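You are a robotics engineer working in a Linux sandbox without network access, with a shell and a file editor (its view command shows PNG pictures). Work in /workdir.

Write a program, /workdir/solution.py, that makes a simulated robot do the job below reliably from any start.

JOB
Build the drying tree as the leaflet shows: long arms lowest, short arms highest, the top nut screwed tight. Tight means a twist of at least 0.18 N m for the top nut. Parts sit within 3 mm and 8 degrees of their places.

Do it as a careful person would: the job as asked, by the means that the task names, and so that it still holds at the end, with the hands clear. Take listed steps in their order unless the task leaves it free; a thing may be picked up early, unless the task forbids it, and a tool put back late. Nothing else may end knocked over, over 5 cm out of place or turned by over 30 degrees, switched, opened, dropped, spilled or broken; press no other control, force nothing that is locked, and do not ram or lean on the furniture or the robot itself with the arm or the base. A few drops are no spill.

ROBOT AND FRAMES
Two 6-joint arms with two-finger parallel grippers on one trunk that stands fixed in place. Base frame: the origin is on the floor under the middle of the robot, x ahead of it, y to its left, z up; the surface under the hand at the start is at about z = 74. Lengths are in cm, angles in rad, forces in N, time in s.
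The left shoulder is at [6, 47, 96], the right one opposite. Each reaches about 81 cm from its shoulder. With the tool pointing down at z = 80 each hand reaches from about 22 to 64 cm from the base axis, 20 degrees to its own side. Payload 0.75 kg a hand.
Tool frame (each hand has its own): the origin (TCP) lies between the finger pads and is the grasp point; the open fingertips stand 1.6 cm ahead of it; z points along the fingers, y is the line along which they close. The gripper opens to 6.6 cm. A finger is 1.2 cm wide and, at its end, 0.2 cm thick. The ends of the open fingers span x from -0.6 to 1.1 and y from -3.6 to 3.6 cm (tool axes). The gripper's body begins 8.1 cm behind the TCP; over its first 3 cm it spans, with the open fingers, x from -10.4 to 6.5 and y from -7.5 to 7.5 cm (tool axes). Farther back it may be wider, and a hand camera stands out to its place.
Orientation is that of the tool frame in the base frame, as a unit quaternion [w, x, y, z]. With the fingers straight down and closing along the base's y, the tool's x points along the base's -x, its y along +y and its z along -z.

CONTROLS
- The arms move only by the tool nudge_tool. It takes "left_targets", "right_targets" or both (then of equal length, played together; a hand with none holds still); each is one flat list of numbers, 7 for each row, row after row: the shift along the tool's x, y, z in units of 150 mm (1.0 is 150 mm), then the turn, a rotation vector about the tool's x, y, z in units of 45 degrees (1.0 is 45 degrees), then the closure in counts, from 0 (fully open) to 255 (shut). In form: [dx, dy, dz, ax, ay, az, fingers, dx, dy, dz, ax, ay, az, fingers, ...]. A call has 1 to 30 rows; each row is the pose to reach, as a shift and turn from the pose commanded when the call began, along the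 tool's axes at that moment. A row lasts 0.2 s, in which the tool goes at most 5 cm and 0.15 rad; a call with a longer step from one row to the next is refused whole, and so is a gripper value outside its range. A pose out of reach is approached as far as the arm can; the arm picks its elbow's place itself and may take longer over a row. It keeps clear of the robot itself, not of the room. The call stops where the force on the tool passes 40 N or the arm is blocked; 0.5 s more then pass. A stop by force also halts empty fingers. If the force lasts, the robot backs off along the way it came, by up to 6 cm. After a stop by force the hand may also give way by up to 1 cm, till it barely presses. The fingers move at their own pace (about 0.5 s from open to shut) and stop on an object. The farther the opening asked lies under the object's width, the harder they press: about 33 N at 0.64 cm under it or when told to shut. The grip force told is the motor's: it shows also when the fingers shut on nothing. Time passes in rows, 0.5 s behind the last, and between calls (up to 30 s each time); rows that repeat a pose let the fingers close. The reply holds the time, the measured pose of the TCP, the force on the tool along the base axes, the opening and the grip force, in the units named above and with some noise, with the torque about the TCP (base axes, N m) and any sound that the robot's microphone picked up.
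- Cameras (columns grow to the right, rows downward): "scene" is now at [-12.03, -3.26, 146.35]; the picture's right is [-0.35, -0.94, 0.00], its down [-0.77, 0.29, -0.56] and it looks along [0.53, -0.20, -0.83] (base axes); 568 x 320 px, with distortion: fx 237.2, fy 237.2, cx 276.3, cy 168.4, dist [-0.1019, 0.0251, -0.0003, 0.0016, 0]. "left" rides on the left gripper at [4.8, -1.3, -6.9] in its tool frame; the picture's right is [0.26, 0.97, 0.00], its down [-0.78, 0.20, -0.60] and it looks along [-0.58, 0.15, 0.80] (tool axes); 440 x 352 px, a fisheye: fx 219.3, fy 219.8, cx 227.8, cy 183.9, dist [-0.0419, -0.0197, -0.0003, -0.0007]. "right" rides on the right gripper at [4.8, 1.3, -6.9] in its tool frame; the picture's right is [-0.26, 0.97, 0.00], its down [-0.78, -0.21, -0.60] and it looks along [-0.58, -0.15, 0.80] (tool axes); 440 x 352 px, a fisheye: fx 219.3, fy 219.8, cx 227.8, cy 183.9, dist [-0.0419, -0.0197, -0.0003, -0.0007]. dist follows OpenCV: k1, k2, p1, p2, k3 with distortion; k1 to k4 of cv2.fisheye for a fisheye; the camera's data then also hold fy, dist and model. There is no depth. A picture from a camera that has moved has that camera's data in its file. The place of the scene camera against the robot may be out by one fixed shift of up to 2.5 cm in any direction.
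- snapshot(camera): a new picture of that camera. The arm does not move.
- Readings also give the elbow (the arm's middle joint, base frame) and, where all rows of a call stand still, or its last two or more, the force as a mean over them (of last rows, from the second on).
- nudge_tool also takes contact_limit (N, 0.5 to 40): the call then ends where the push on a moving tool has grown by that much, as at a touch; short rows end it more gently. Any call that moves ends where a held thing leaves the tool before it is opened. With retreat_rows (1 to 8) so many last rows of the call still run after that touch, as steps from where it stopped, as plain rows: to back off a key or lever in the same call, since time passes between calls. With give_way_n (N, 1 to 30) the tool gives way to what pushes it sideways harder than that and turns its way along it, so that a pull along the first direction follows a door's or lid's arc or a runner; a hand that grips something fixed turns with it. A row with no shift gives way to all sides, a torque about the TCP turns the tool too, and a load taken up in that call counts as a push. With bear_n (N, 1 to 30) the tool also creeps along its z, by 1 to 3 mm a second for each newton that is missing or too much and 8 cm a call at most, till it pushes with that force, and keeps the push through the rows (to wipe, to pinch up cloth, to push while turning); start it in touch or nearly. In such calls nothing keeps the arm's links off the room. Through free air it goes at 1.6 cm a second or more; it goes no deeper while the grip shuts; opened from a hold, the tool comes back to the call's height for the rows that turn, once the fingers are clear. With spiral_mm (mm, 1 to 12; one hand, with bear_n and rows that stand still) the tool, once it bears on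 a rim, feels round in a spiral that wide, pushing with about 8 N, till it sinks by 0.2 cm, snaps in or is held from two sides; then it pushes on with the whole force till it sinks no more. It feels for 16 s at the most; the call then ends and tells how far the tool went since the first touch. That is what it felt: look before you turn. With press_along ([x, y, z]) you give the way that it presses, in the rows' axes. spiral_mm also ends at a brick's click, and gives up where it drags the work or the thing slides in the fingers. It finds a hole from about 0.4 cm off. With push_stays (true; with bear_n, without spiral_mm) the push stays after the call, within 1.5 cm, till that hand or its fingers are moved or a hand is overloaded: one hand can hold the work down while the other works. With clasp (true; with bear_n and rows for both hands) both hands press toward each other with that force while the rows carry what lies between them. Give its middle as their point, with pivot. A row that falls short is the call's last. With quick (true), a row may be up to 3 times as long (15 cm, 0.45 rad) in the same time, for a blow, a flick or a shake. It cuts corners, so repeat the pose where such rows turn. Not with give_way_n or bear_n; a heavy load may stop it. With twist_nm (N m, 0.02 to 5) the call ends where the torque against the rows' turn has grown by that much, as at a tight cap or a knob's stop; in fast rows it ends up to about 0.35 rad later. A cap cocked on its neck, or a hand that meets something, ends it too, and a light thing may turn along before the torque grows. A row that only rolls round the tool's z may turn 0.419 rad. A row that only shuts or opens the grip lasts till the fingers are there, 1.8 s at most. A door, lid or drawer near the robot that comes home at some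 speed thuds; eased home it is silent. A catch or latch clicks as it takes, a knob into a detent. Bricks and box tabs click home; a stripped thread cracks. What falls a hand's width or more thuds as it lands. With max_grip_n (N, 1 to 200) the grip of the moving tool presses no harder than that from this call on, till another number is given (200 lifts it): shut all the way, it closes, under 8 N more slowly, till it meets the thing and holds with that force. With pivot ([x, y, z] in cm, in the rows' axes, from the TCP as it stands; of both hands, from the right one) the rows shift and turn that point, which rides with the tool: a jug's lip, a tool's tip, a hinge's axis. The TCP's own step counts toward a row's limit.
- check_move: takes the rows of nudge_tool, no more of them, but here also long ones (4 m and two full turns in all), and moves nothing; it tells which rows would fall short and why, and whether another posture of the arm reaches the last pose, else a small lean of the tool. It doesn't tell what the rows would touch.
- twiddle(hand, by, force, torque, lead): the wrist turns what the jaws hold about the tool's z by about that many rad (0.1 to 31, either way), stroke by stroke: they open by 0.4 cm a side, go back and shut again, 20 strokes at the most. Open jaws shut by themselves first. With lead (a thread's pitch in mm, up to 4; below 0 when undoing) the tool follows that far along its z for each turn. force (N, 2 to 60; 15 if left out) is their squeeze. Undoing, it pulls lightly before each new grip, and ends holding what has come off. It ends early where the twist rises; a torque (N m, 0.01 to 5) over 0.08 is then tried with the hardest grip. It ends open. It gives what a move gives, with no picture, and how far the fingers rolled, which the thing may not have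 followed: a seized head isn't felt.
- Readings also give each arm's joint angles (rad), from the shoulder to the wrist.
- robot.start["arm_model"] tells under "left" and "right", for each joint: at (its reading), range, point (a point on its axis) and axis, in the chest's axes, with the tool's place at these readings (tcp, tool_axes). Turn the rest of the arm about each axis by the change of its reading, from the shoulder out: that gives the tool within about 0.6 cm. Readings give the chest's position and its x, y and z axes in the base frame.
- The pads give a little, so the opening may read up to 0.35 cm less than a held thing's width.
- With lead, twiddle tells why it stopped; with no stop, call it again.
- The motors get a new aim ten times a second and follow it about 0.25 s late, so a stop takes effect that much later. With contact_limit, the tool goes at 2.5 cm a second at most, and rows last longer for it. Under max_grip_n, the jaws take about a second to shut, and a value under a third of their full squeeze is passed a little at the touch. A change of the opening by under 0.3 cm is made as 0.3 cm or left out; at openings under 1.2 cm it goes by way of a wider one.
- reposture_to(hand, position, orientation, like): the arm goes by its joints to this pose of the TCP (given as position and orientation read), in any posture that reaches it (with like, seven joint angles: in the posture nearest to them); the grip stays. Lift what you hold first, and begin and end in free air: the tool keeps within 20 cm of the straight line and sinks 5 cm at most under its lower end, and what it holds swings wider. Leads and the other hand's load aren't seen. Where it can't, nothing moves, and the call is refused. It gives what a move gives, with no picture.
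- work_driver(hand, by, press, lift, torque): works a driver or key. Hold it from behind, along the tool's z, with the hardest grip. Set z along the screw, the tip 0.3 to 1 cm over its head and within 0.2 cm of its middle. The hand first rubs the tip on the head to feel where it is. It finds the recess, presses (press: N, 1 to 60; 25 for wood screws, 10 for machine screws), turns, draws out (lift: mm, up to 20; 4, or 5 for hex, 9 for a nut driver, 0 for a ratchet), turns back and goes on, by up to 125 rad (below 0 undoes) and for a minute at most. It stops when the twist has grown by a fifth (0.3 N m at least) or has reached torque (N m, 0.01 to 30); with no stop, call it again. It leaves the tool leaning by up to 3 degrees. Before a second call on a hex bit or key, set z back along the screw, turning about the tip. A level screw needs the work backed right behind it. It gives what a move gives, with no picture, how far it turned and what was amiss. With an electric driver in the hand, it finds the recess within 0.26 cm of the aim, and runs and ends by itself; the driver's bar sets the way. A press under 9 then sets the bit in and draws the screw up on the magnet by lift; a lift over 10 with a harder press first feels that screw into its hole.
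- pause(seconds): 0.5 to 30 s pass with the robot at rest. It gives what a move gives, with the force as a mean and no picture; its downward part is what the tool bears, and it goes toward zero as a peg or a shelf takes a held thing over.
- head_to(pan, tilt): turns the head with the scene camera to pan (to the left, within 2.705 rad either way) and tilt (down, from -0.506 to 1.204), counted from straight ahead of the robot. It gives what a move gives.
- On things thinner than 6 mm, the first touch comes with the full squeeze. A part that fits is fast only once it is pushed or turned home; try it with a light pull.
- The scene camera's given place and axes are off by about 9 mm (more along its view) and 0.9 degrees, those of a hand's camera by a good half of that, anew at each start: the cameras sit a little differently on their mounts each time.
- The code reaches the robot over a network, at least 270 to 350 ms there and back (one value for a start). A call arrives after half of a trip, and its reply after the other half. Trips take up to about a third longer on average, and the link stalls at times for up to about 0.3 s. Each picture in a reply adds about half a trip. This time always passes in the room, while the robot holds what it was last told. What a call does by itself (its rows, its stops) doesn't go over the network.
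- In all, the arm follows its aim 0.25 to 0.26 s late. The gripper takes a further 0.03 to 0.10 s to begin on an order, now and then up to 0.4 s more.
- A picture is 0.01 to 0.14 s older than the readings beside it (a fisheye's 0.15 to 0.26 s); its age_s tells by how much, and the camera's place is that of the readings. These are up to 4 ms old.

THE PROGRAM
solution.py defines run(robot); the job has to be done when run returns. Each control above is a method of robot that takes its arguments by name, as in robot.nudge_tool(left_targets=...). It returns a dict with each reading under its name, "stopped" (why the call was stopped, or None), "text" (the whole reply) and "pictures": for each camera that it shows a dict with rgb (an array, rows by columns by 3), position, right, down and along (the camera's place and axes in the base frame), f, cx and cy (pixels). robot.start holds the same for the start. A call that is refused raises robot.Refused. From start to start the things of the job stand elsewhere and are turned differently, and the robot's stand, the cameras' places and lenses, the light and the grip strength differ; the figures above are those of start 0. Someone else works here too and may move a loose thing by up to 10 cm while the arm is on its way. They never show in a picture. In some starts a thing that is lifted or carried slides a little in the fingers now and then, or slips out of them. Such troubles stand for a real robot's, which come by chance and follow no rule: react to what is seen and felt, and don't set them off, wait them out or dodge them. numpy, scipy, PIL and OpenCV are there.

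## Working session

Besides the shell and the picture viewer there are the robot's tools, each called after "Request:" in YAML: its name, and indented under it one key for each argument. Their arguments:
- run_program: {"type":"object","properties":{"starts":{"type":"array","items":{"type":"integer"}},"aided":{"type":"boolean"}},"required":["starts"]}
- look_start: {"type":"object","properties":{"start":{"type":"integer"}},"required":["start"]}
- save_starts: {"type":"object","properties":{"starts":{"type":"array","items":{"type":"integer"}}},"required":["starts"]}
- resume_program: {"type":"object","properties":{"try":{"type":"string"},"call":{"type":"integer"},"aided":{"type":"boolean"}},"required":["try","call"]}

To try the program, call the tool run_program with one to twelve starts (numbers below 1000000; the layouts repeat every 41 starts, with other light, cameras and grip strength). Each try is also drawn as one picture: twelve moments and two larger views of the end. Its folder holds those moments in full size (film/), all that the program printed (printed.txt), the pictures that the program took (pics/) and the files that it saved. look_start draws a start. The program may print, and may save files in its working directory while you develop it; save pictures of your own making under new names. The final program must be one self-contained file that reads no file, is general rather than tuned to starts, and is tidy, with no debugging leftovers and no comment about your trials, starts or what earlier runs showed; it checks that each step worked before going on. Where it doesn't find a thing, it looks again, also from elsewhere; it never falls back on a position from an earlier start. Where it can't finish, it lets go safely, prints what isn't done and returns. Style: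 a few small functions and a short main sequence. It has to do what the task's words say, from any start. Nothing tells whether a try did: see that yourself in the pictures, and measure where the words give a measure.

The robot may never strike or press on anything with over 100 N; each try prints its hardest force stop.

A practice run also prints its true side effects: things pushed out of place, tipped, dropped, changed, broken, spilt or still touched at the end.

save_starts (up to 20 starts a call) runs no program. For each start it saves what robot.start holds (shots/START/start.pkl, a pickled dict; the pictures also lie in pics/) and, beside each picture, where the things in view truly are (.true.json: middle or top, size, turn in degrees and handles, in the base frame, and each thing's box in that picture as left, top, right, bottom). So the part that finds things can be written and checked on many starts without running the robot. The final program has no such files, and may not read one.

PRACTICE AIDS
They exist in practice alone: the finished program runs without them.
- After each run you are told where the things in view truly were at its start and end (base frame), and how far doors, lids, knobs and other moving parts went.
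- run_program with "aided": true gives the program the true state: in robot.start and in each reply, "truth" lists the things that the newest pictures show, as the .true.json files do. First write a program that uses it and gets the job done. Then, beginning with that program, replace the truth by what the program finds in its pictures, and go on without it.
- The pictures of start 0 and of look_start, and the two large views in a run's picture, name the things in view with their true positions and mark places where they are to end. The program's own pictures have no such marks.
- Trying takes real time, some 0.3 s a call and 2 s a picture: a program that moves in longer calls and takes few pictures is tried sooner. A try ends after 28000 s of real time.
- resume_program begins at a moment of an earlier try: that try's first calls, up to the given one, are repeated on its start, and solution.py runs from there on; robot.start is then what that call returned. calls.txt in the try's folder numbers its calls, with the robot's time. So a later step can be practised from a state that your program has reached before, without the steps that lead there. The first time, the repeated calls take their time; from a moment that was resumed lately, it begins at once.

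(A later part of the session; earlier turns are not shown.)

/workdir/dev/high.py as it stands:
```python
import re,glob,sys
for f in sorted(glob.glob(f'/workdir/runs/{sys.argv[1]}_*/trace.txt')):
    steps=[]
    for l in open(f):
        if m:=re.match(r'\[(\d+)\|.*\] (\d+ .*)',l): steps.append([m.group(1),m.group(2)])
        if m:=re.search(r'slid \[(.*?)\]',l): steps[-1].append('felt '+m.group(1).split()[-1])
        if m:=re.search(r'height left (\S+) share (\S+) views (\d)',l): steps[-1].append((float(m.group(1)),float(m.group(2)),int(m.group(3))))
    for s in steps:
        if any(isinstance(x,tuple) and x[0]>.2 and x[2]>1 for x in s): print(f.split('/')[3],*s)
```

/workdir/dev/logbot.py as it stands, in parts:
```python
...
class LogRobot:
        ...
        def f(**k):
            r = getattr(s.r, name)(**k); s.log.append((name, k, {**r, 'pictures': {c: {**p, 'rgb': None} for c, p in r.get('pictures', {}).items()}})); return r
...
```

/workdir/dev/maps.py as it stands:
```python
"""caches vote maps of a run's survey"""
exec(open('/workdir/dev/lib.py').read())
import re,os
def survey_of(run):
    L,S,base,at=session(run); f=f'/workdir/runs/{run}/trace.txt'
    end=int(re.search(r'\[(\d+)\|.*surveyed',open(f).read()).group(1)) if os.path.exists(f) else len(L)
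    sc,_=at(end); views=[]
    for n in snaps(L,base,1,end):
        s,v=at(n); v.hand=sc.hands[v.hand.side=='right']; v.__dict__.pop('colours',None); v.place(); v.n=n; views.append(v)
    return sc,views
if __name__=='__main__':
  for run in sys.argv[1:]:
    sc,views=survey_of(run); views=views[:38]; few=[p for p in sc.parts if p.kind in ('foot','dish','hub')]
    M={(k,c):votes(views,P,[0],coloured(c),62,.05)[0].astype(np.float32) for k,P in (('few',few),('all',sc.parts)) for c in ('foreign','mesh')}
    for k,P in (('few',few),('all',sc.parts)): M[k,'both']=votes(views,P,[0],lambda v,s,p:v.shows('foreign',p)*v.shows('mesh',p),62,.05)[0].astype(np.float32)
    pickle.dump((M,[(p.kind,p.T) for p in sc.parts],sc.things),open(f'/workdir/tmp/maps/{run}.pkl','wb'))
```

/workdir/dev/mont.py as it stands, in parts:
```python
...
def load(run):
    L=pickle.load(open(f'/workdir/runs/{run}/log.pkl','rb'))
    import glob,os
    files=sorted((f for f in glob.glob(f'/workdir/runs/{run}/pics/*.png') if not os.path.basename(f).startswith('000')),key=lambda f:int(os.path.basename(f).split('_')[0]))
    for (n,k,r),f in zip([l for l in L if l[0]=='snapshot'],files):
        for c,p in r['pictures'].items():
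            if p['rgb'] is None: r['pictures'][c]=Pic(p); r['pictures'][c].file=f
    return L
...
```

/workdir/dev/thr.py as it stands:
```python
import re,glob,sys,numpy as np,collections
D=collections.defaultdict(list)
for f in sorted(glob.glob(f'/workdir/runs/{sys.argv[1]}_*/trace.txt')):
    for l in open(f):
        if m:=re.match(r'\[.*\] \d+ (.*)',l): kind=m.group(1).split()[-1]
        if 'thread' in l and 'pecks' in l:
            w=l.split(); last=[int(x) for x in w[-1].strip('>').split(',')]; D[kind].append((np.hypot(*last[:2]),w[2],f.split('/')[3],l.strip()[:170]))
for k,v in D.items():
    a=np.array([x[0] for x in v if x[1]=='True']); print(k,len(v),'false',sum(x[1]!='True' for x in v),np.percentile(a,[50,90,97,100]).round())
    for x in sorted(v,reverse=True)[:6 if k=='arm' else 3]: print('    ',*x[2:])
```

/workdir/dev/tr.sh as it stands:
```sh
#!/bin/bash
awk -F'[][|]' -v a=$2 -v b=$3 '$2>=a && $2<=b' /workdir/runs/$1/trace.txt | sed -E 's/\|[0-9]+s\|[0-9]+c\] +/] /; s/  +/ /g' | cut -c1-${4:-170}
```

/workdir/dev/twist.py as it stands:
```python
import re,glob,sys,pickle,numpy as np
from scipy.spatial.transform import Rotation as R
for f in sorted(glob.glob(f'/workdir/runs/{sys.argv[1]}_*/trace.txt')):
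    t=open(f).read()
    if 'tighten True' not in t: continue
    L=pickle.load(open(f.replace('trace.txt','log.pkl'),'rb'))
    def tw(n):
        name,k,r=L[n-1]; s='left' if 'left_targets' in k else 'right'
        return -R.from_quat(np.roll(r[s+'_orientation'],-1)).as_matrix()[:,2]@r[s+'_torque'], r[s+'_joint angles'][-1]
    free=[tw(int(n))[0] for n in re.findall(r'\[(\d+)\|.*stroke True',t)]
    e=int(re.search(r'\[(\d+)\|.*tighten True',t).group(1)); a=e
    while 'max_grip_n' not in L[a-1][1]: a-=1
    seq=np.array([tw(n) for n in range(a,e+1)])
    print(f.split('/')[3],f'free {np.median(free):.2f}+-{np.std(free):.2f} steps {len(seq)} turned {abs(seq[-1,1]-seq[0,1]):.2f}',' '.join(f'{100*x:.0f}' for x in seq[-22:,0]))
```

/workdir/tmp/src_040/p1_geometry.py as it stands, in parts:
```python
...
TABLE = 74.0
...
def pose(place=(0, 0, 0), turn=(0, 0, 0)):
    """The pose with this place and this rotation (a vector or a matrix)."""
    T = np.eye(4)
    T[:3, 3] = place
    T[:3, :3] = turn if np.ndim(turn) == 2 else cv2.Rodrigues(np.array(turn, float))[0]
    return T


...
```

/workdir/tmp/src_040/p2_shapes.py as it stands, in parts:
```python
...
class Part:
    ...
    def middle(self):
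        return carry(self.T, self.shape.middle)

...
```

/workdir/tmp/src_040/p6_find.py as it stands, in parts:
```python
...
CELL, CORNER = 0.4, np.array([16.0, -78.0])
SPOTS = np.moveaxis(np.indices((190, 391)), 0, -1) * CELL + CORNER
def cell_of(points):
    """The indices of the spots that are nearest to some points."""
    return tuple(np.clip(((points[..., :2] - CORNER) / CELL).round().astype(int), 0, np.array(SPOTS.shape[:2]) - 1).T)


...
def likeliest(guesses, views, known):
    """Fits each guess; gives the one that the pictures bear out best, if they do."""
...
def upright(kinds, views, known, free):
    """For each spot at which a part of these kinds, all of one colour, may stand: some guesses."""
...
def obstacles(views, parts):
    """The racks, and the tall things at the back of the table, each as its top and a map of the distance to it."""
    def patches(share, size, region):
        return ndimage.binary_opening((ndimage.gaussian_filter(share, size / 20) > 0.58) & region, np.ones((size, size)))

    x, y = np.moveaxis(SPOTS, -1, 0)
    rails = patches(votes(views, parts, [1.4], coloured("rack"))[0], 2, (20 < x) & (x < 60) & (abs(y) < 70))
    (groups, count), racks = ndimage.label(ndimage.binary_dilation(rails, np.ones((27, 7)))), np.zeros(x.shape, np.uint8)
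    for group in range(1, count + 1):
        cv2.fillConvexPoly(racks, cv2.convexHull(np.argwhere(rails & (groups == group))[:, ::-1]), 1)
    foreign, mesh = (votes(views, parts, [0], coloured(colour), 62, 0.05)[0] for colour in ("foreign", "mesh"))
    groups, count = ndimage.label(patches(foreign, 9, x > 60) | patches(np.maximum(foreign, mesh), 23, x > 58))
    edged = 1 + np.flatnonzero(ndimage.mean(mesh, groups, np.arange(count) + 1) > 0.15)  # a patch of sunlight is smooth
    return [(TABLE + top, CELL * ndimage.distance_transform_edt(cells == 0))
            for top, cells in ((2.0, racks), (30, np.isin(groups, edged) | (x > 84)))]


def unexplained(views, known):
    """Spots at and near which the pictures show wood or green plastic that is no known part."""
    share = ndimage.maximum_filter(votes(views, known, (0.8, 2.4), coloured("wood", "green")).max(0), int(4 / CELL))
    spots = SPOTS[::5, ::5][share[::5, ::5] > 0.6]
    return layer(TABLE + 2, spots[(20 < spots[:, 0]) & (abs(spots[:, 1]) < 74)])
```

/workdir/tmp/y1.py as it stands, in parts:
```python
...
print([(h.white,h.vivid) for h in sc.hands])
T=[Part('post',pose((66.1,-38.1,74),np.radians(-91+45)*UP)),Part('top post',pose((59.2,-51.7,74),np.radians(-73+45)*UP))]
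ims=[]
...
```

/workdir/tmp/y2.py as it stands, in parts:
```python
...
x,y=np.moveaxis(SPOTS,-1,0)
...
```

View /workdir/tmp/a.png

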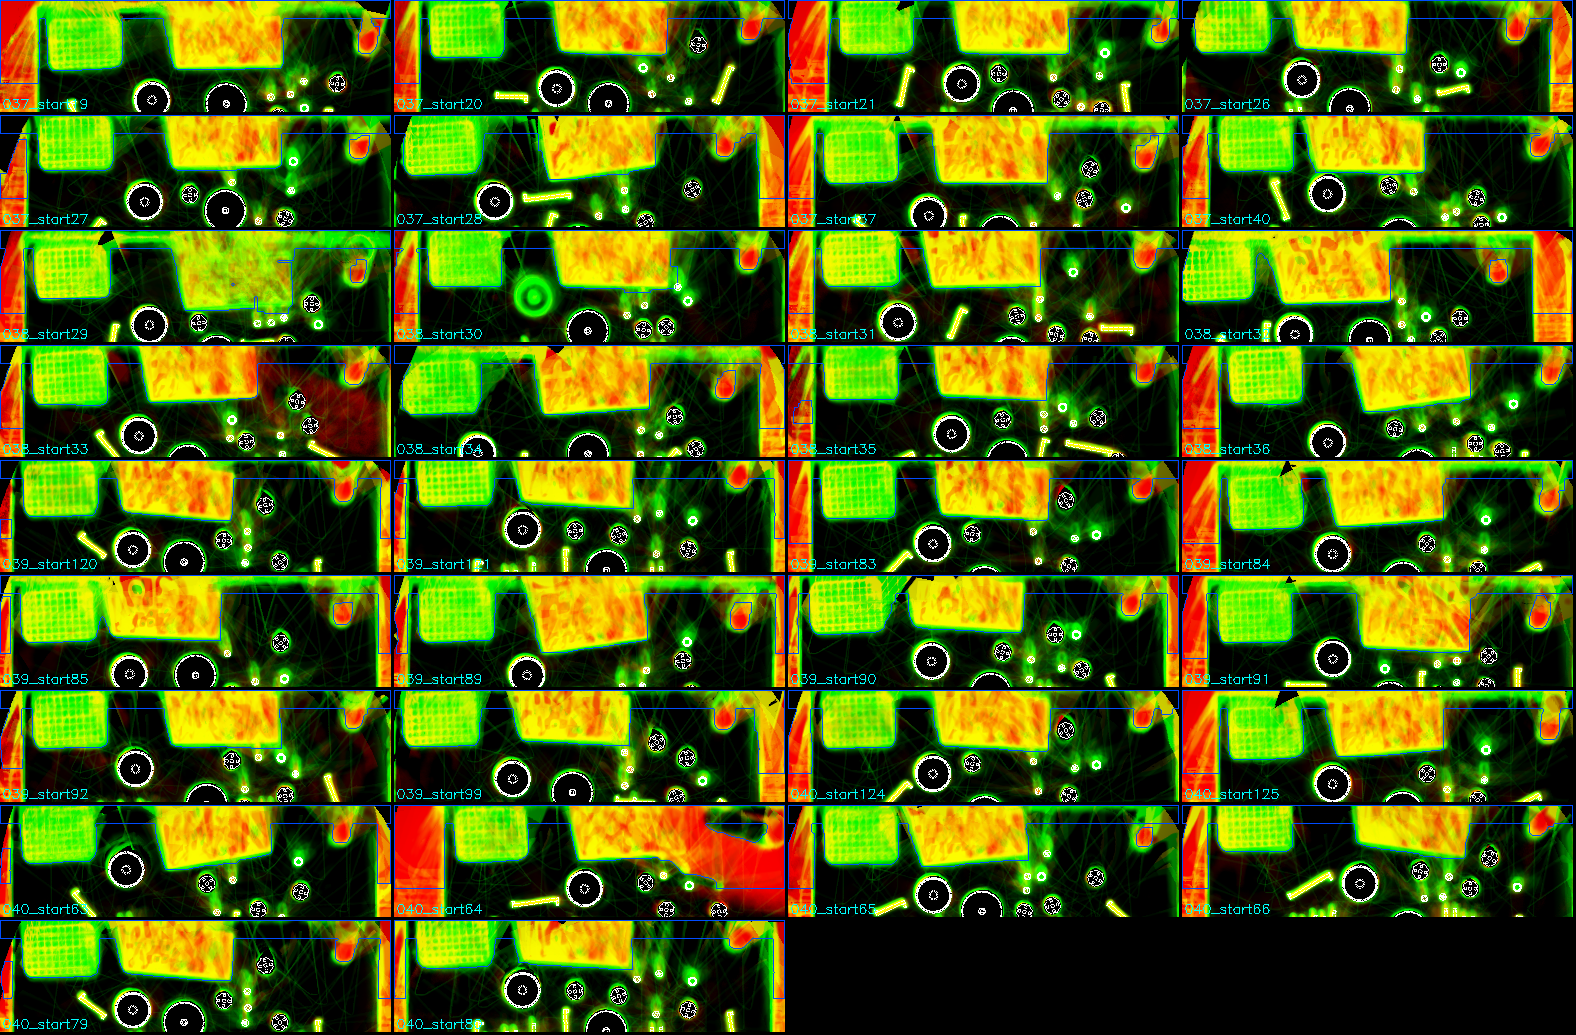

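```bash
cd /workdir && cat > tmp/rule.py <<'E'
def rule(foreign,mesh,both):
    def patches(share, size, region): return ndimage.binary_opening((ndimage.gaussian_filter(share, size / 20) > 0.58) & region, np.ones((size, size)))
    large = patches(np.maximum(foreign, mesh), 23, (x > 58) & (ndimage.gaussian_filter(mesh, 4) > 0.3))
    groups, count = ndimage.label(patches(foreign, 9, x > 60) & ~large)
    return large|np.isin(groups,1 + np.flatnonzero(ndimage.mean(mesh, groups, np.arange(count) + 1) > 0.15))|(x>84)
E
python3 tmp/y2.py 0 36 all
```

```text
(no output)
```

View /workdir/tmp/a.png

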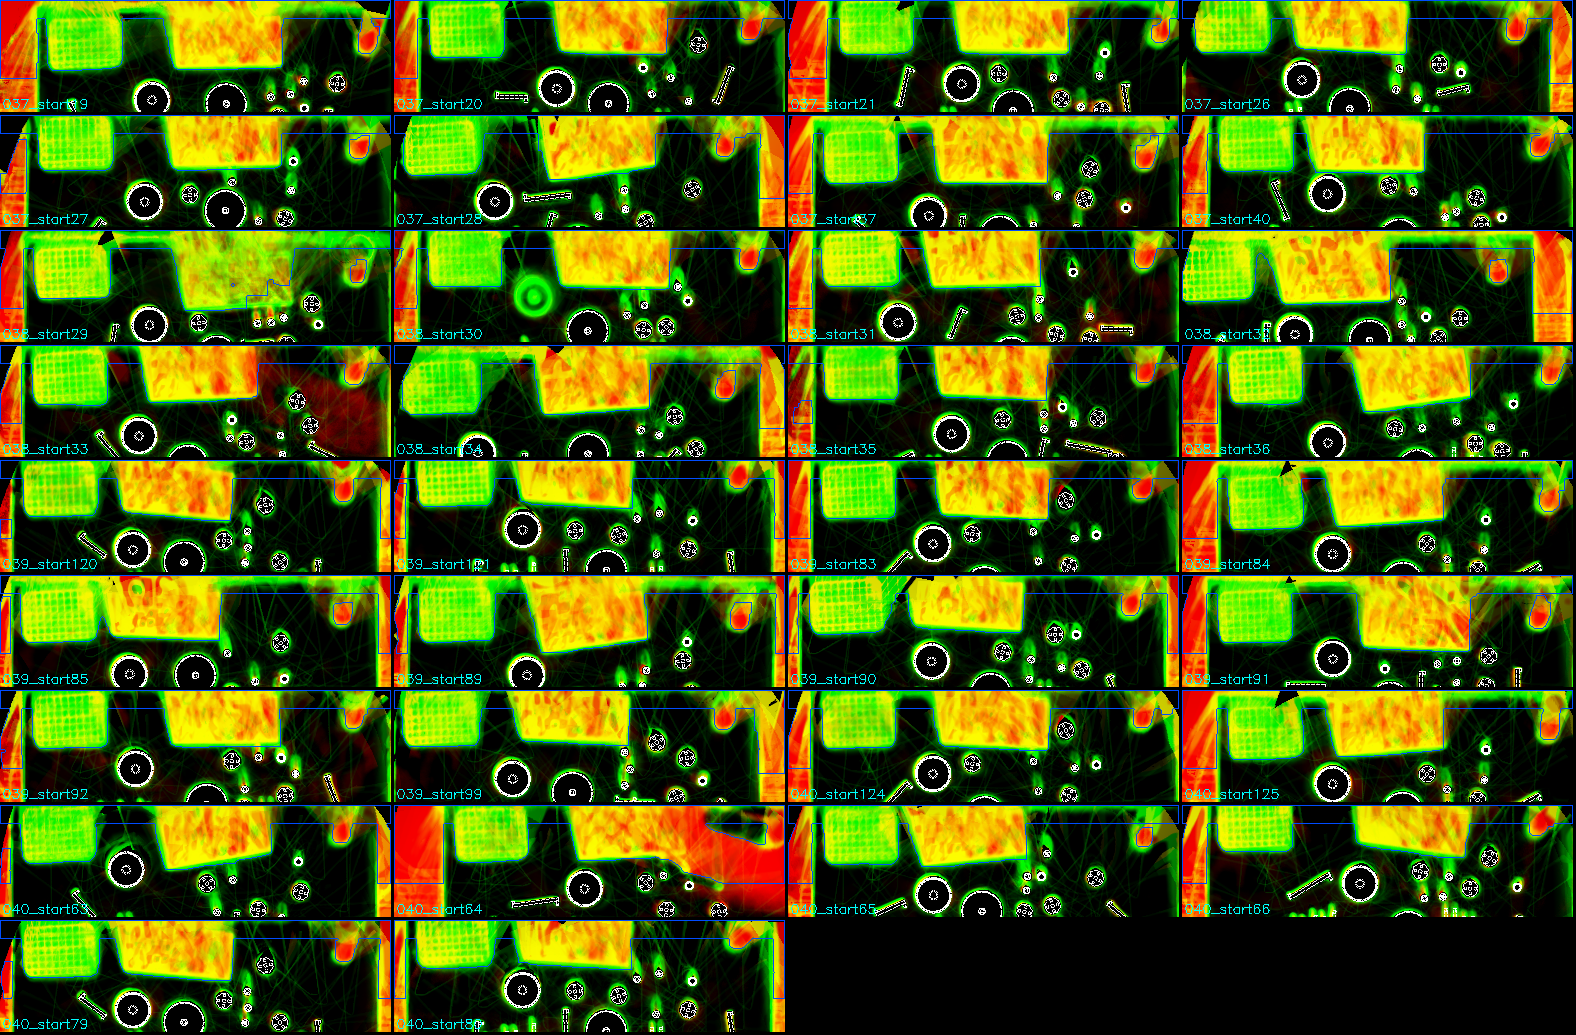

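```bash
cd /workdir && cat > tmp/rule.py <<'E'
def rule(foreign,mesh,both):
    def patches(share, size, region): return ndimage.binary_opening((ndimage.gaussian_filter(share, size / 20) > 0.58) & region, np.ones((size, size)))
    large = patches(ndimage.gaussian_filter(mesh, 1.5) + 0.28 * foreign, 23, x > 58)|(x>84)
    groups, count = ndimage.label(patches(foreign, 9, (x > 60) & ~large))
    out=[]
    for g in range(1,count+1):
        m=groups==g
        if abs(y[m].mean())<70: out.append(f'({x[m].min():.0f},{y[m].mean():.0f}) {m.sum()*.16:.0f} {mesh[m].mean():.2f}')
    print(f[-11:-4],' | '.join(out))
    return large|np.isin(groups,1 + np.flatnonzero(ndimage.mean(mesh, groups, np.arange(count) + 1) > 0.15))
E
python3 tmp/y2.py 0 36 few
```

```text
start19 (70,-69) 97 0.44
start20 (76,-65) 62 0.26
start21 
start26 (76,-56) 67 0.37
start27 (74,-65) 53 0.42
start28 (75,-54) 49 0.37
start37 (70,-65) 56 0.39
start40 (75,-65) 71 0.37
start29 (71,-65) 53 0.46
start30 (76,-64) 62 0.37
start31 (76,-64) 61 0.43
start32 (71,-48) 65 0.43
start33 (76,-64) 66 0.49
start34 (70,-55) 79 0.41
start35 (77,-65) 53 0.31
start36 (76,-69) 60 0.48
tart120 (75,-59) 68 0.39
tart121 (80,-60) 17 0.36
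start83 (76,-64) 55 0.26
start84 (71,-69) 63 0.51
start85 (72,-59) 51 0.41
start89 (70,-60) 61 0.36
start90 (76,-59) 64 0.43
start91 (70,-65) 92 0.43
start92 (76,-63) 56 0.49
start99 (76,-54) 67 0.38
tart124 (77,-64) 56 0.37
tart125 (72,-69) 92 0.56
start63 (77,-58) 54 0.36
start64 (60,-58) 803 0.20 | (60,68) 480 0.17
start65 (75,-65) 48 0.40
start66 (80,-64) 28 0.47
start79 (75,-60) 72 0.37
start80 (80,-59) 20 0.41
```

View /workdir/tmp/a.png

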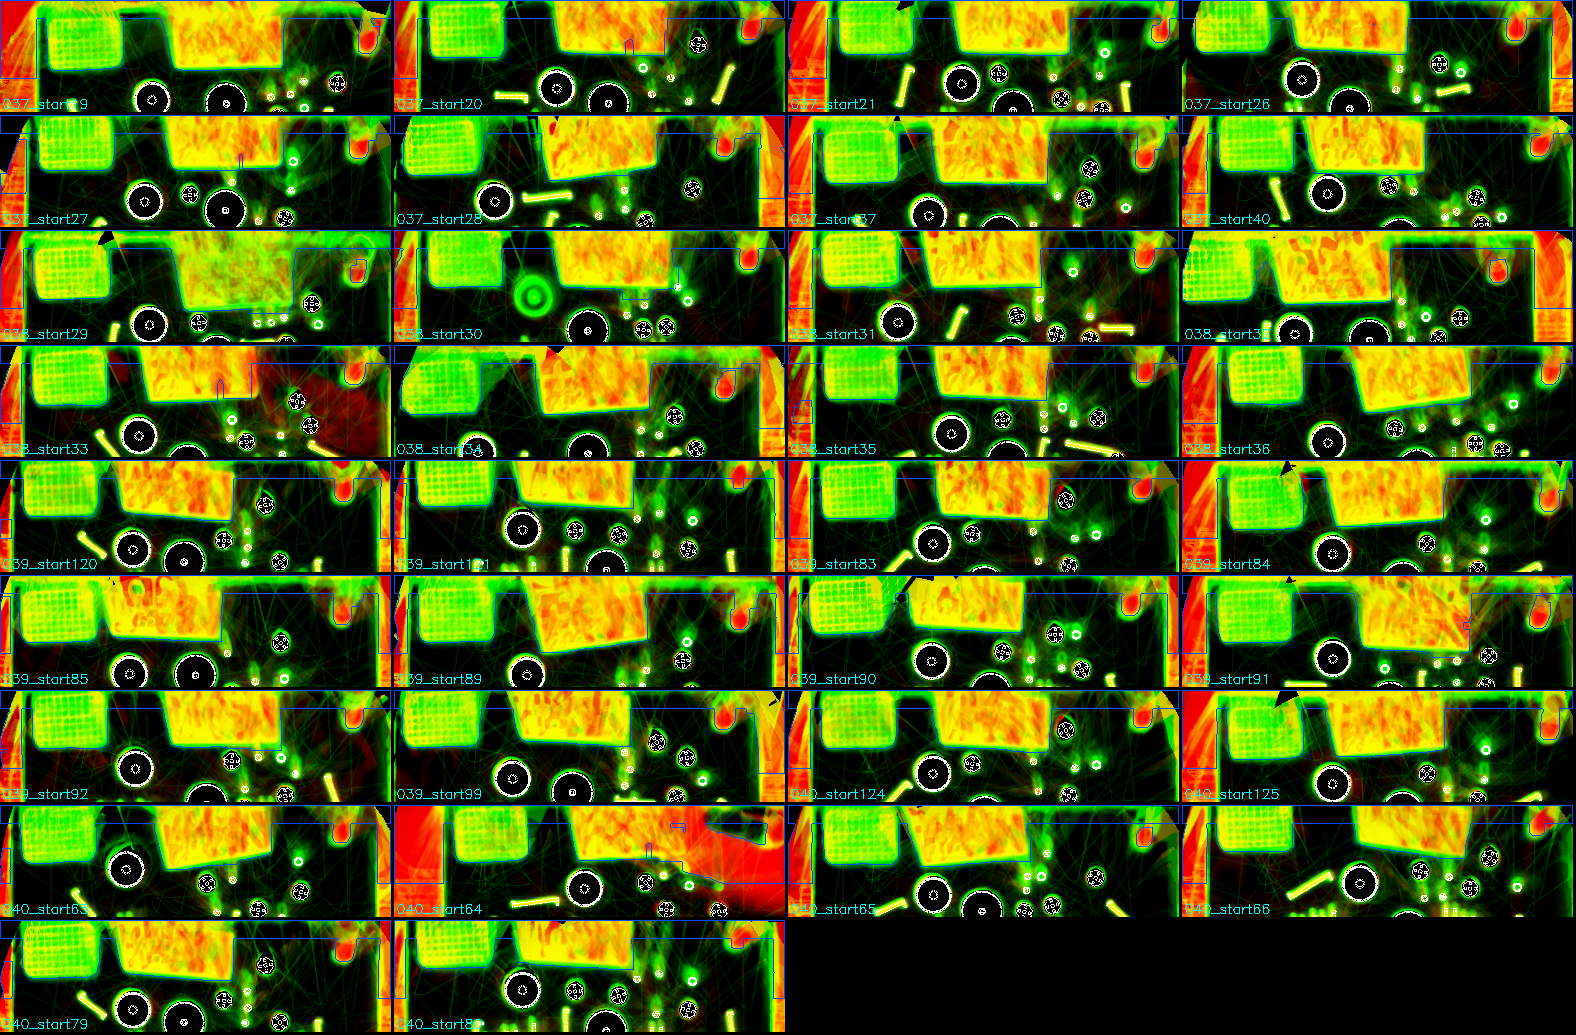

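```bash
cd /workdir && python3 - <<'E'
f='src/p6_find.py'; s=open(f).read()
a=s.index("    groups, count = ndimage.label(patches(foreign, 9, x > 60) |"); b=s.index("def unexplained")
s=s[:a]+'''    large = patches(np.maximum(foreign, mesh), 23, (x > 58) & (ndimage.gaussian_filter(mesh, 4) > 0.3)) | (x > 84)
    groups, count = ndimage.label(patches(foreign, 9, (x > 64) & ~large))
    small = [group for group in range(1, count + 1)  # a patch of sunlight is wide and smooth
             if mesh[groups == group].mean() > 0.18 + (groups == group).sum() / 25000]
    return [(TABLE + top, CELL * ndimage.distance_transform_edt(cells == 0))
            for top, cells in ((2.0, racks), (30, large | np.isin(groups, small)))]


'''+s[b:]
open(f,'w').write(s)
E
cat > tmp/y3.py <<'E'
exec(open('/workdir/dev/maps.py').read().replace("if __name__=='__main__':","if 0:"))
for run in sys.argv[1:]:
    sc,views=survey_of(run); views=views[:38]; sc.things=obstacles(views,sc.parts); known=sc.parts
    deep=ndimage.distance_transform_edt(sc.things[1][1]==0)*CELL
    band=(~sc.free)&(sc.things[0][1]>1)&(deep<5)&(SPOTS[...,0]<78)&(abs(SPOTS[...,1])<70); out=[]
    for g in upright(['post','top post'],views,known,band):
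        r=likeliest(g,views,known); b=max((p for p in g if hasattr(p,'share')),key=lambda p:p.share); out.append((round(float(b.share),2),b.kind,*b.middle[:2].round().tolist()))
    print(run,len(out),sorted(out)[::-1][:3],flush=True)
E
export OMP_NUM_THREADS=1; ls runs | grep -E '^(038|039|040)' | timeout 570 xargs -P2 -n3 python3 tmp/y3.py
```

```text
038_start32 14 [(0.39, 'top post', 65.0, 55.0), (0.38, 'post', 65.0, 61.0), (0.37, 'top post', 67.0, 69.0)]
038_start29 14 [(0.52, 'top post', 76.0, 65.0), (0.43, 'top post', 62.0, -7.0), (0.41, 'top post', 65.0, 50.0)]
038_start33 14 [(0.55, 'post', 76.0, 62.0), (0.45, 'post', 72.0, 50.0), (0.44, 'post', 72.0, 47.0)]
038_start30 14 [(0.43, 'post', 73.0, 52.0), (0.42, 'top post', 72.0, 62.0), (0.42, 'top post', 71.0, 54.0)]
038_start34 14 [(0.37, 'post', 76.0, 44.0), (0.36, 'post', 72.0, 46.0), (0.35, 'top post', 66.0, 11.0)]
038_start31 14 [(0.41, 'post', 73.0, 48.0), (0.41, 'post', 71.0, 50.0), (0.4, 'post', 70.0, 12.0)]
038_start35 14 [(0.36, 'post', 71.0, 61.0), (0.35, 'post', 73.0, 62.0), (0.3, 'top post', 71.0, 7.0)]
039_start121 14 [(0.49, 'top post', 76.0, 66.0), (0.41, 'top post', 75.0, 67.0), (0.39, 'post', 76.0, 64.0)]
039_start83 14 [(0.52, 'top post', 70.0, 51.0), (0.52, 'top post', 69.0, 60.0), (0.5, 'top post', 70.0, 53.0)]
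038_start36 14 [(0.42, 'top post', 72.0, 58.0), (0.41, 'top post', 68.0, -3.0), (0.36, 'top post', 68.0, -0.0)]
039_start84 14 [(0.44, 'post', 66.0, 46.0), (0.4, 'top post', 65.0, 51.0), (0.39, 'top post', 72.0, -66.0)]
039_start120 14 [(0.46, 'post', 71.0, 66.0), (0.32, 'top post', 75.0, 23.0), (0.31, 'top post', 72.0, 18.0)]
039_start85 14 [(0.43, 'top post', 67.0, 67.0), (0.42, 'post', 69.0, 26.0), (0.4, 'top post', 74.0, -56.0)]
039_start91 14 [(0.51, 'post', 66.0, 42.0), (0.49, 'post', 76.0, 63.0), (0.48, 'top post', 66.0, 50.0)]
039_start92 14 [(0.41, 'top post', 72.0, -2.0), (0.4, 'post', 70.0, 51.0), (0.39, 'post', 73.0, 49.0)]
039_start89 14 [(0.46, 'top post', 68.0, 67.0), (0.43, 'post', 76.0, 42.0), (0.43, 'post', 66.0, 63.0)]
039_start99 14 [(0.48, 'post', 73.0, 70.0), (0.38, 'top post', 74.0, 25.0), (0.38, 'post', 70.0, -15.0)]
039_start90 14 [(0.54, 'top post', 70.0, 64.0), (0.51, 'top post', 69.0, 67.0), (0.47, 'top post', 71.0, 61.0)]
040_start124 14 [(0.33, 'top post', 71.0, 9.0), (0.32, 'top post', 77.0, -61.0), (0.32, 'post', 70.0, -7.0)]
040_start64 14 [(0.36, 'top post', 72.0, -3.0), (0.34, 'post', 74.0, 52.0), (0.33, 'post', 77.0, 52.0)]
040_start125 14 [(0.45, 'post', 76.0, 58.0), (0.41, 'top post', 68.0, 58.0), (0.39, 'post', 68.0, 52.0)]
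040_start65 14 [(0.47, 'post', 76.0, 61.0), (0.37, 'top post', 71.0, 52.0), (0.37, 'top post', 70.0, 62.0)]
040_start63 14 [(0.57, 'post', 73.0, 69.0), (0.52, 'post', 71.0, 67.0), (0.48, 'post', 70.0, 64.0)]
040_start66 14 [(0.45, 'top post', 76.0, 47.0), (0.41, 'post', 76.0, 51.0), (0.39, 'top post', 77.0, 52.0)]
040_start79 14 [(0.66, 'top post', 71.0, 67.0), (0.65, 'top post', 74.0, 68.0), (0.49, 'top post', 70.0, 55.0)]
040_start80 14 [(0.4, 'post', 77.0, 19.0), (0.35, 'post', 74.0, 61.0), (0.32, 'top post', 74.0, 59.0)]
```

```bash
cd /workdir && cat > tmp/y4.py <<'E'
exec(open('/workdir/dev/lib.py').read())
x,y=np.moveaxis(SPOTS,-1,0)
for f in sorted(glob.glob('/workdir/tmp/maps/*.pkl')):
    M,P,things=pickle.load(open(f,'rb')); P=[Part(*p) for p in P]; out=[]
    if '64' in f[-7:]: P+=[Part('post',pose((66.1,-38.1,74))),Part('top post',pose((59.2,-51.7,74)))]
    for k in ('few','all'):
        seq=[np.zeros(x.shape),M[k,'foreign'],M[k,'mesh']]; votes=lambda *a:[seq.pop(0)]
        d=obstacles([],[])[1][1]; p=min(P,key=lambda p:d[cell_of(p.middle)]); out.append(f'{k} {p.kind} {d[cell_of(p.middle)]:.1f} (was {things[1][1][cell_of(p.middle)]:.1f})')
    if d[cell_of(p.middle)]<6: print(f[-15:-4],out)
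E
python3 tmp/y4.py
```

```text
037_start20 ['few nut 5.2 (was 5.6)', 'all nut 5.6 (was 5.6)']
037_start27 ['few nut 4.8 (was 4.8)', 'all nut 4.8 (was 4.8)']
037_start40 ['few hub 4.8 (was 5.2)', 'all hub 5.2 (was 5.2)']
038_start29 ['few top post 1.6 (was 4.1)', 'all hub 5.2 (was 5.2)']
038_start30 ['few top post 0.0 (was 3.2)', 'all top post 3.2 (was 3.2)']
038_start31 ['few post 5.2 (was 5.2)', 'all post 5.2 (was 5.2)']
038_start32 ['few post 4.8 (was 5.1)', 'all post 4.8 (was 5.1)']
038_start35 ['few post 5.6 (was 6.0)', 'all post 5.6 (was 6.0)']
39_start121 ['few post 4.7 (was 5.0)', 'all post 4.8 (was 5.0)']
039_start83 ['few post 4.4 (was 4.8)', 'all post 4.8 (was 4.8)']
039_start91 ['few post 3.6 (was 4.4)', 'all post 4.0 (was 4.4)']
039_start92 ['few nut 3.6 (was 4.4)', 'all post 4.4 (was 4.4)']
039_start99 ['few top post 2.8 (was 3.2)', 'all top post 2.8 (was 3.2)']
40_start124 ['few post 4.0 (was 4.8)', 'all post 4.4 (was 4.8)']
040_start64 ['few post 3.6 (was 0.0)', 'all post 4.0 (was 0.0)']
040_start80 ['few post 4.3 (was 5.0)', 'all post 4.5 (was 5.0)']
```

```bash
cd /workdir && sed -i 's/large = patches(np.maximum(foreign, mesh), 23/large = patches(np.maximum(foreign, 0.7 * mesh + 0.4 * foreign), 23/' src/p6_find.py && python3 tmp/y4.py && cat > tmp/rule.py <<'E'
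def rule(F,E,B):
    global votes
    seq=[np.zeros(x.shape),F,E]; votes=lambda *a:[seq.pop(0)]
    return obstacles([],[])[1][1]==0
E
python3 tmp/y2.py 0 36 few
```

```text
037_start20 ['few nut 5.6 (was 5.6)', 'all nut 5.6 (was 5.6)']
037_start27 ['few nut 4.8 (was 4.8)', 'all nut 4.8 (was 4.8)']
037_start40 ['few hub 5.6 (was 5.2)', 'all hub 5.6 (was 5.2)']
038_start29 ['few top post 4.0 (was 4.1)', 'all hub 5.6 (was 5.2)']
038_start30 ['few top post 3.2 (was 3.2)', 'all top post 3.3 (was 3.2)']
038_start31 ['few post 5.6 (was 5.2)', 'all post 5.6 (was 5.2)']
038_start32 ['few post 4.9 (was 5.1)', 'all post 4.9 (was 5.1)']
39_start121 ['few post 5.2 (was 5.0)', 'all post 5.4 (was 5.0)']
039_start83 ['few post 4.8 (was 4.8)', 'all post 5.2 (was 4.8)']
039_start91 ['few post 4.0 (was 4.4)', 'all post 4.4 (was 4.4)']
039_start92 ['few post 4.0 (was 4.4)', 'all post 4.4 (was 4.4)']
039_start99 ['few top post 3.2 (was 3.2)', 'all top post 3.2 (was 3.2)']
40_start124 ['few post 4.4 (was 4.8)', 'all post 4.8 (was 4.8)']
040_start64 ['few post 3.6 (was 0.0)', 'all post 4.0 (was 0.0)']
040_start80 ['few post 5.4 (was 5.0)', 'all post 5.4 (was 5.0)']
```

View /workdir/tmp/a.png

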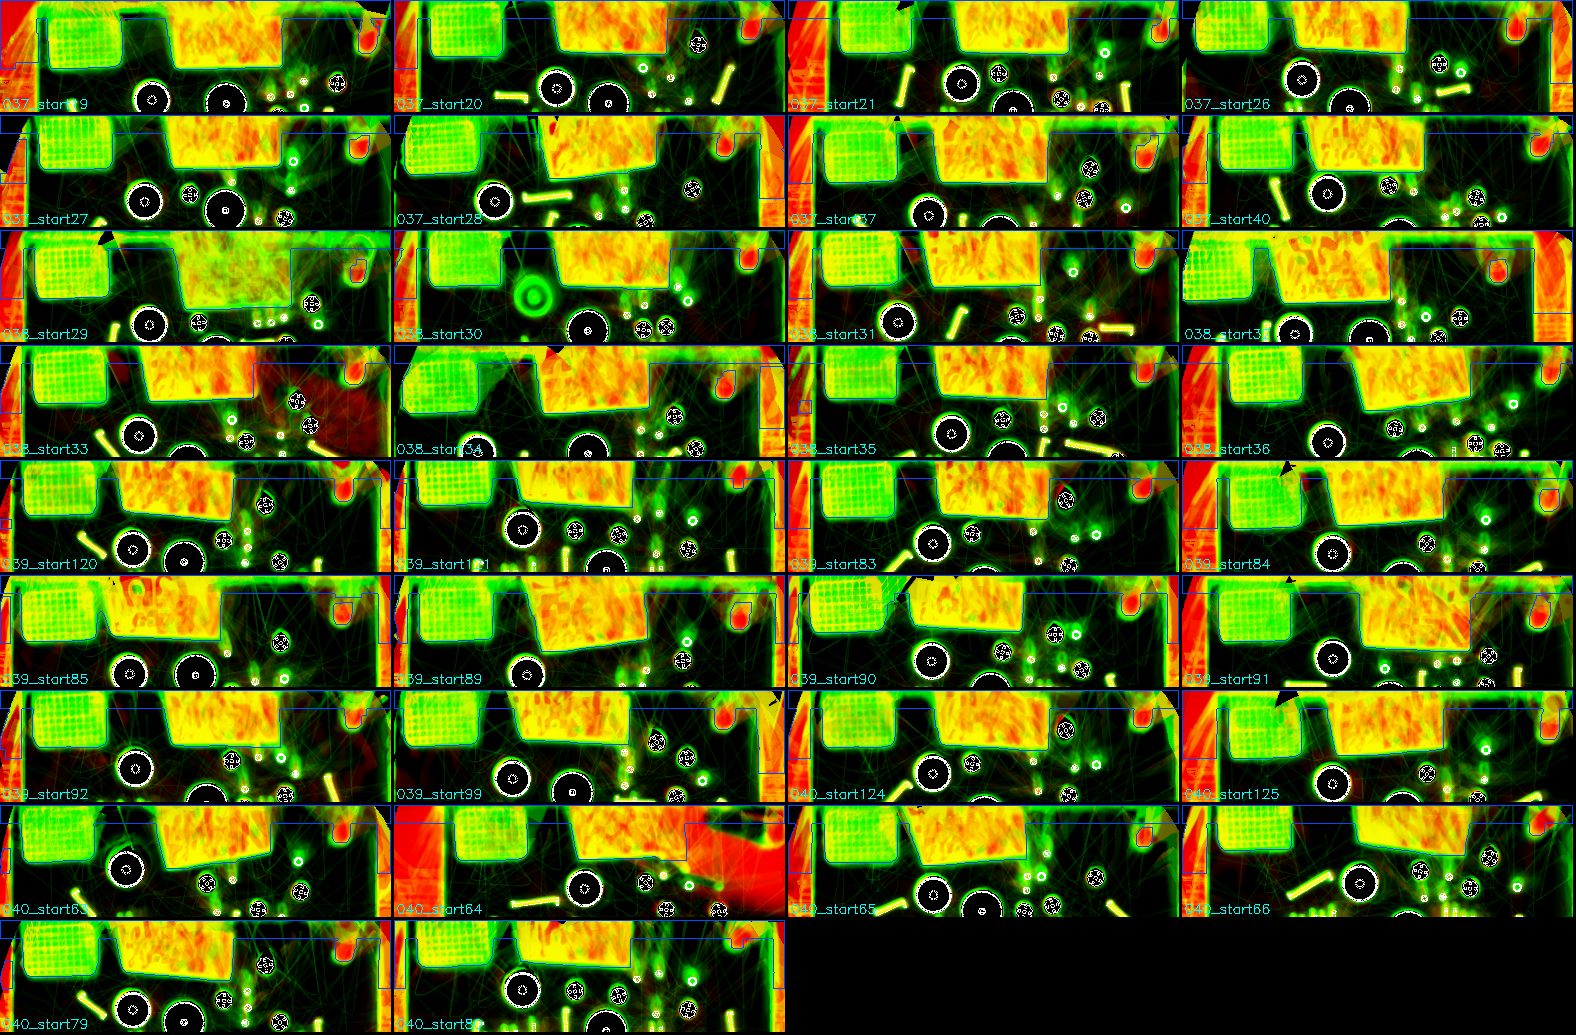

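```bash
cd /workdir; python3 dev/twist.py 040; python3 dev/thr.py 040 | tail -12; python3 dev/high.py 040 | tail; dev/tr.sh 040_start65 975 1050 | cut -c1-150; echo; dev/tr.sh 040_start80 1015 1140 | cut -c1-150
```

```text
040_start124 free 0.12+-0.02 steps 17 turned 0.23 3 9 8 13 21 18 26 23 31 28 35 40 38 37 37 42 45
040_start125 free 0.08+-0.02 steps 22 turned 0.30 12 4 12 9 13 16 22 25 27 30 32 27 35 34 38 37 32 40 38 39 44 44
040_start63 free 0.08+-0.02 steps 25 turned 0.34 12 17 12 22 21 23 23 26 29 22 29 30 36 41 31 38 36 35 46 37 43 42
040_start65 free 0.08+-0.02 steps 25 turned 0.34 6 7 8 10 20 24 23 25 26 31 31 32 32 31 34 37 36 42 40 41 44 44
040_start66 free 0.08+-0.03 steps 28 turned 0.39 15 16 21 20 27 24 24 29 26 31 31 30 32 30 34 37 36 38 41 38 44 46
040_start79 free 0.10+-0.02 steps 29 turned 0.40 24 28 31 31 32 32 33 33 37 36 35 39 40 39 32 33 36 34 38 40 46 43
040_start80 free 0.11+-0.03 steps 30 turned 0.41 23 25 25 27 32 36 33 26 37 32 32 36 37 39 37 38 46 42 47 42 47 51
     040_start125 [1233|2564s|280c]     thread True pecks 1 16,20,-57 >25,30,-113
arm 89 false 1 [18. 42. 57. 61.]
     040_start63 [1101|2335s|233c]     thread False pecks 1 -5,-45,-86 >0,-89,-151
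     040_start79 [1344|2816s|238c]     thread True pecks 1 -14,-27,-56 >-26,-55,-101
     040_start65 [1242|2607s|250c]     thread True pecks 1 -24,16,-112 >-43,42,-164
     040_start80 [1230|2510s|249c]     thread True pecks 1 11,-29,-99 >17,-56,-163
     040_start66 [1149|2423s|249c]     thread True pecks 3 -38,-11,-1 -35,-9,-4 -26,-18,-80 >-48,-28,-132
     040_start125 [1468|3046s|316c]     thread True pecks 1 -20,17,-85 >-46,26,-150
nut 7 false 0 [41. 53. 53. 53.]
     040_start124 [1138|2269s|208c]     thread True pecks 2 -19,75,23 -25,18,-47 >-42,33,-50
     040_start79 [1544|3235s|267c]     thread True pecks 2 -21,61,10 -35,7,-50 >-52,11,-56
     040_start80 [1498|3061s|301c]     thread True pecks 2 -4,23,14 -7,-25,-54 >-12,-40,-54
040_start64 799 9 post (2.64, 0.09, 3) (2.64, 0.09, 3) (2.64, 0.09, 3) (2.64, 0.09, 3)
[981] near top post [ 0.63 -0.35 -0.11] [-0.1 -0.4 1.6] share 0.49/1
[986] near top post [ 0.01 -0.03 0.33] [-0.1 -0.5 -3.4] share 0.52/3
[990] near top post [-0.02 -0. 0.06] [ 0.1 0.1 -0.5] share 0.48/4
[990] TROUBLE NoWay: the top post cannot be taken as it lies now <build add_part fetch lift take_from_table take before>

[1015] near hub [ 0.04 -0.33 0.19] [ 0.1 0.8 -0.5] share 0.79/1
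[1019] near hub [-0.11 0.12 0.08] [0.2 0.2 0. ] share 0.78/3
[1022] near hub [ 0.02 -0.01 -0. ] [-0. 0.1 0. ] share 0.76/4
[1025] taken pad off [ 0.07 -0.07 0.11] turn [0. 2.2 0. ] w 5.8
[1027] hold share 0.66/1 pad [-0.14 0.12 -0.01] turn [ 0. -0.1 -0.1] w 5.8
[1030] hold share 0.58/1 pad [ 0.01 -0. 0. ] turn [-0. 0.1 0.1] w 5.8
[1039] put hub@58,17,75
[1039] take hub@58,17,75 left tilt 34 w5.9 fit at [0. 0. 1.2]
[1045] near hub [-0.02 -0.18 0.22] [-0.1 0.1 -0.1] share 0.78/1
[1049] near hub [ 0.07 -0.01 0.08] [ 0.4 -0.2 0.2] share 0.81/3
[1052] near hub [-0.02 0. -0. ] [ 0. 0.2 -0.2] share 0.77/4
[1055] taken pad off [ 0.02 -0.02 -0.03] turn [-0. -2.1 0. ] w 5.8
[1063] hold share 0.79/1 pad [-0.02 0.04 0.01] turn [ 0.1 -0.1 -0.1] w 5.8
[1068] TROUBLE Lost: the top post is not where it was seen <build add_part put_on line_up measure_stem>
[1069] hold share 0.79/1 pad [-0. 0. 0.01] turn [-0. 0.2 0. ] w 5.8
[1074] hold share 0.83/1 pad [-0. 0.01 0.01] turn [0. 0.2 0.1] w 5.8
[1084] put hub@49,10,75
[1124] tree moved [ 0.54 0.07 -0.17] [-0.4 -0.1 0.3] share 0.61/5
[1124] looked again, missing {}
[1124] 16 hub
[1124] take hub@49,10,75 left tilt 34 w5.9 fit at [ 0. -0. 1.1]
[1127] near hub [-0.16 -0.14 0.26] [-0.6 0.2 2.5] share 0.74/1
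[1131] near hub [-0.12 0.07 0.08] [0.2 0.5 0. ] share 0.76/3
[1134] near hub [ 0.03 -0.01 -0.01] [-0.1 -0.1 -0.1] share 0.74/4
[1137] taken pad off [ 0.03 -0.03 0.06] turn [0. 2.3 0. ] w 5.8
```

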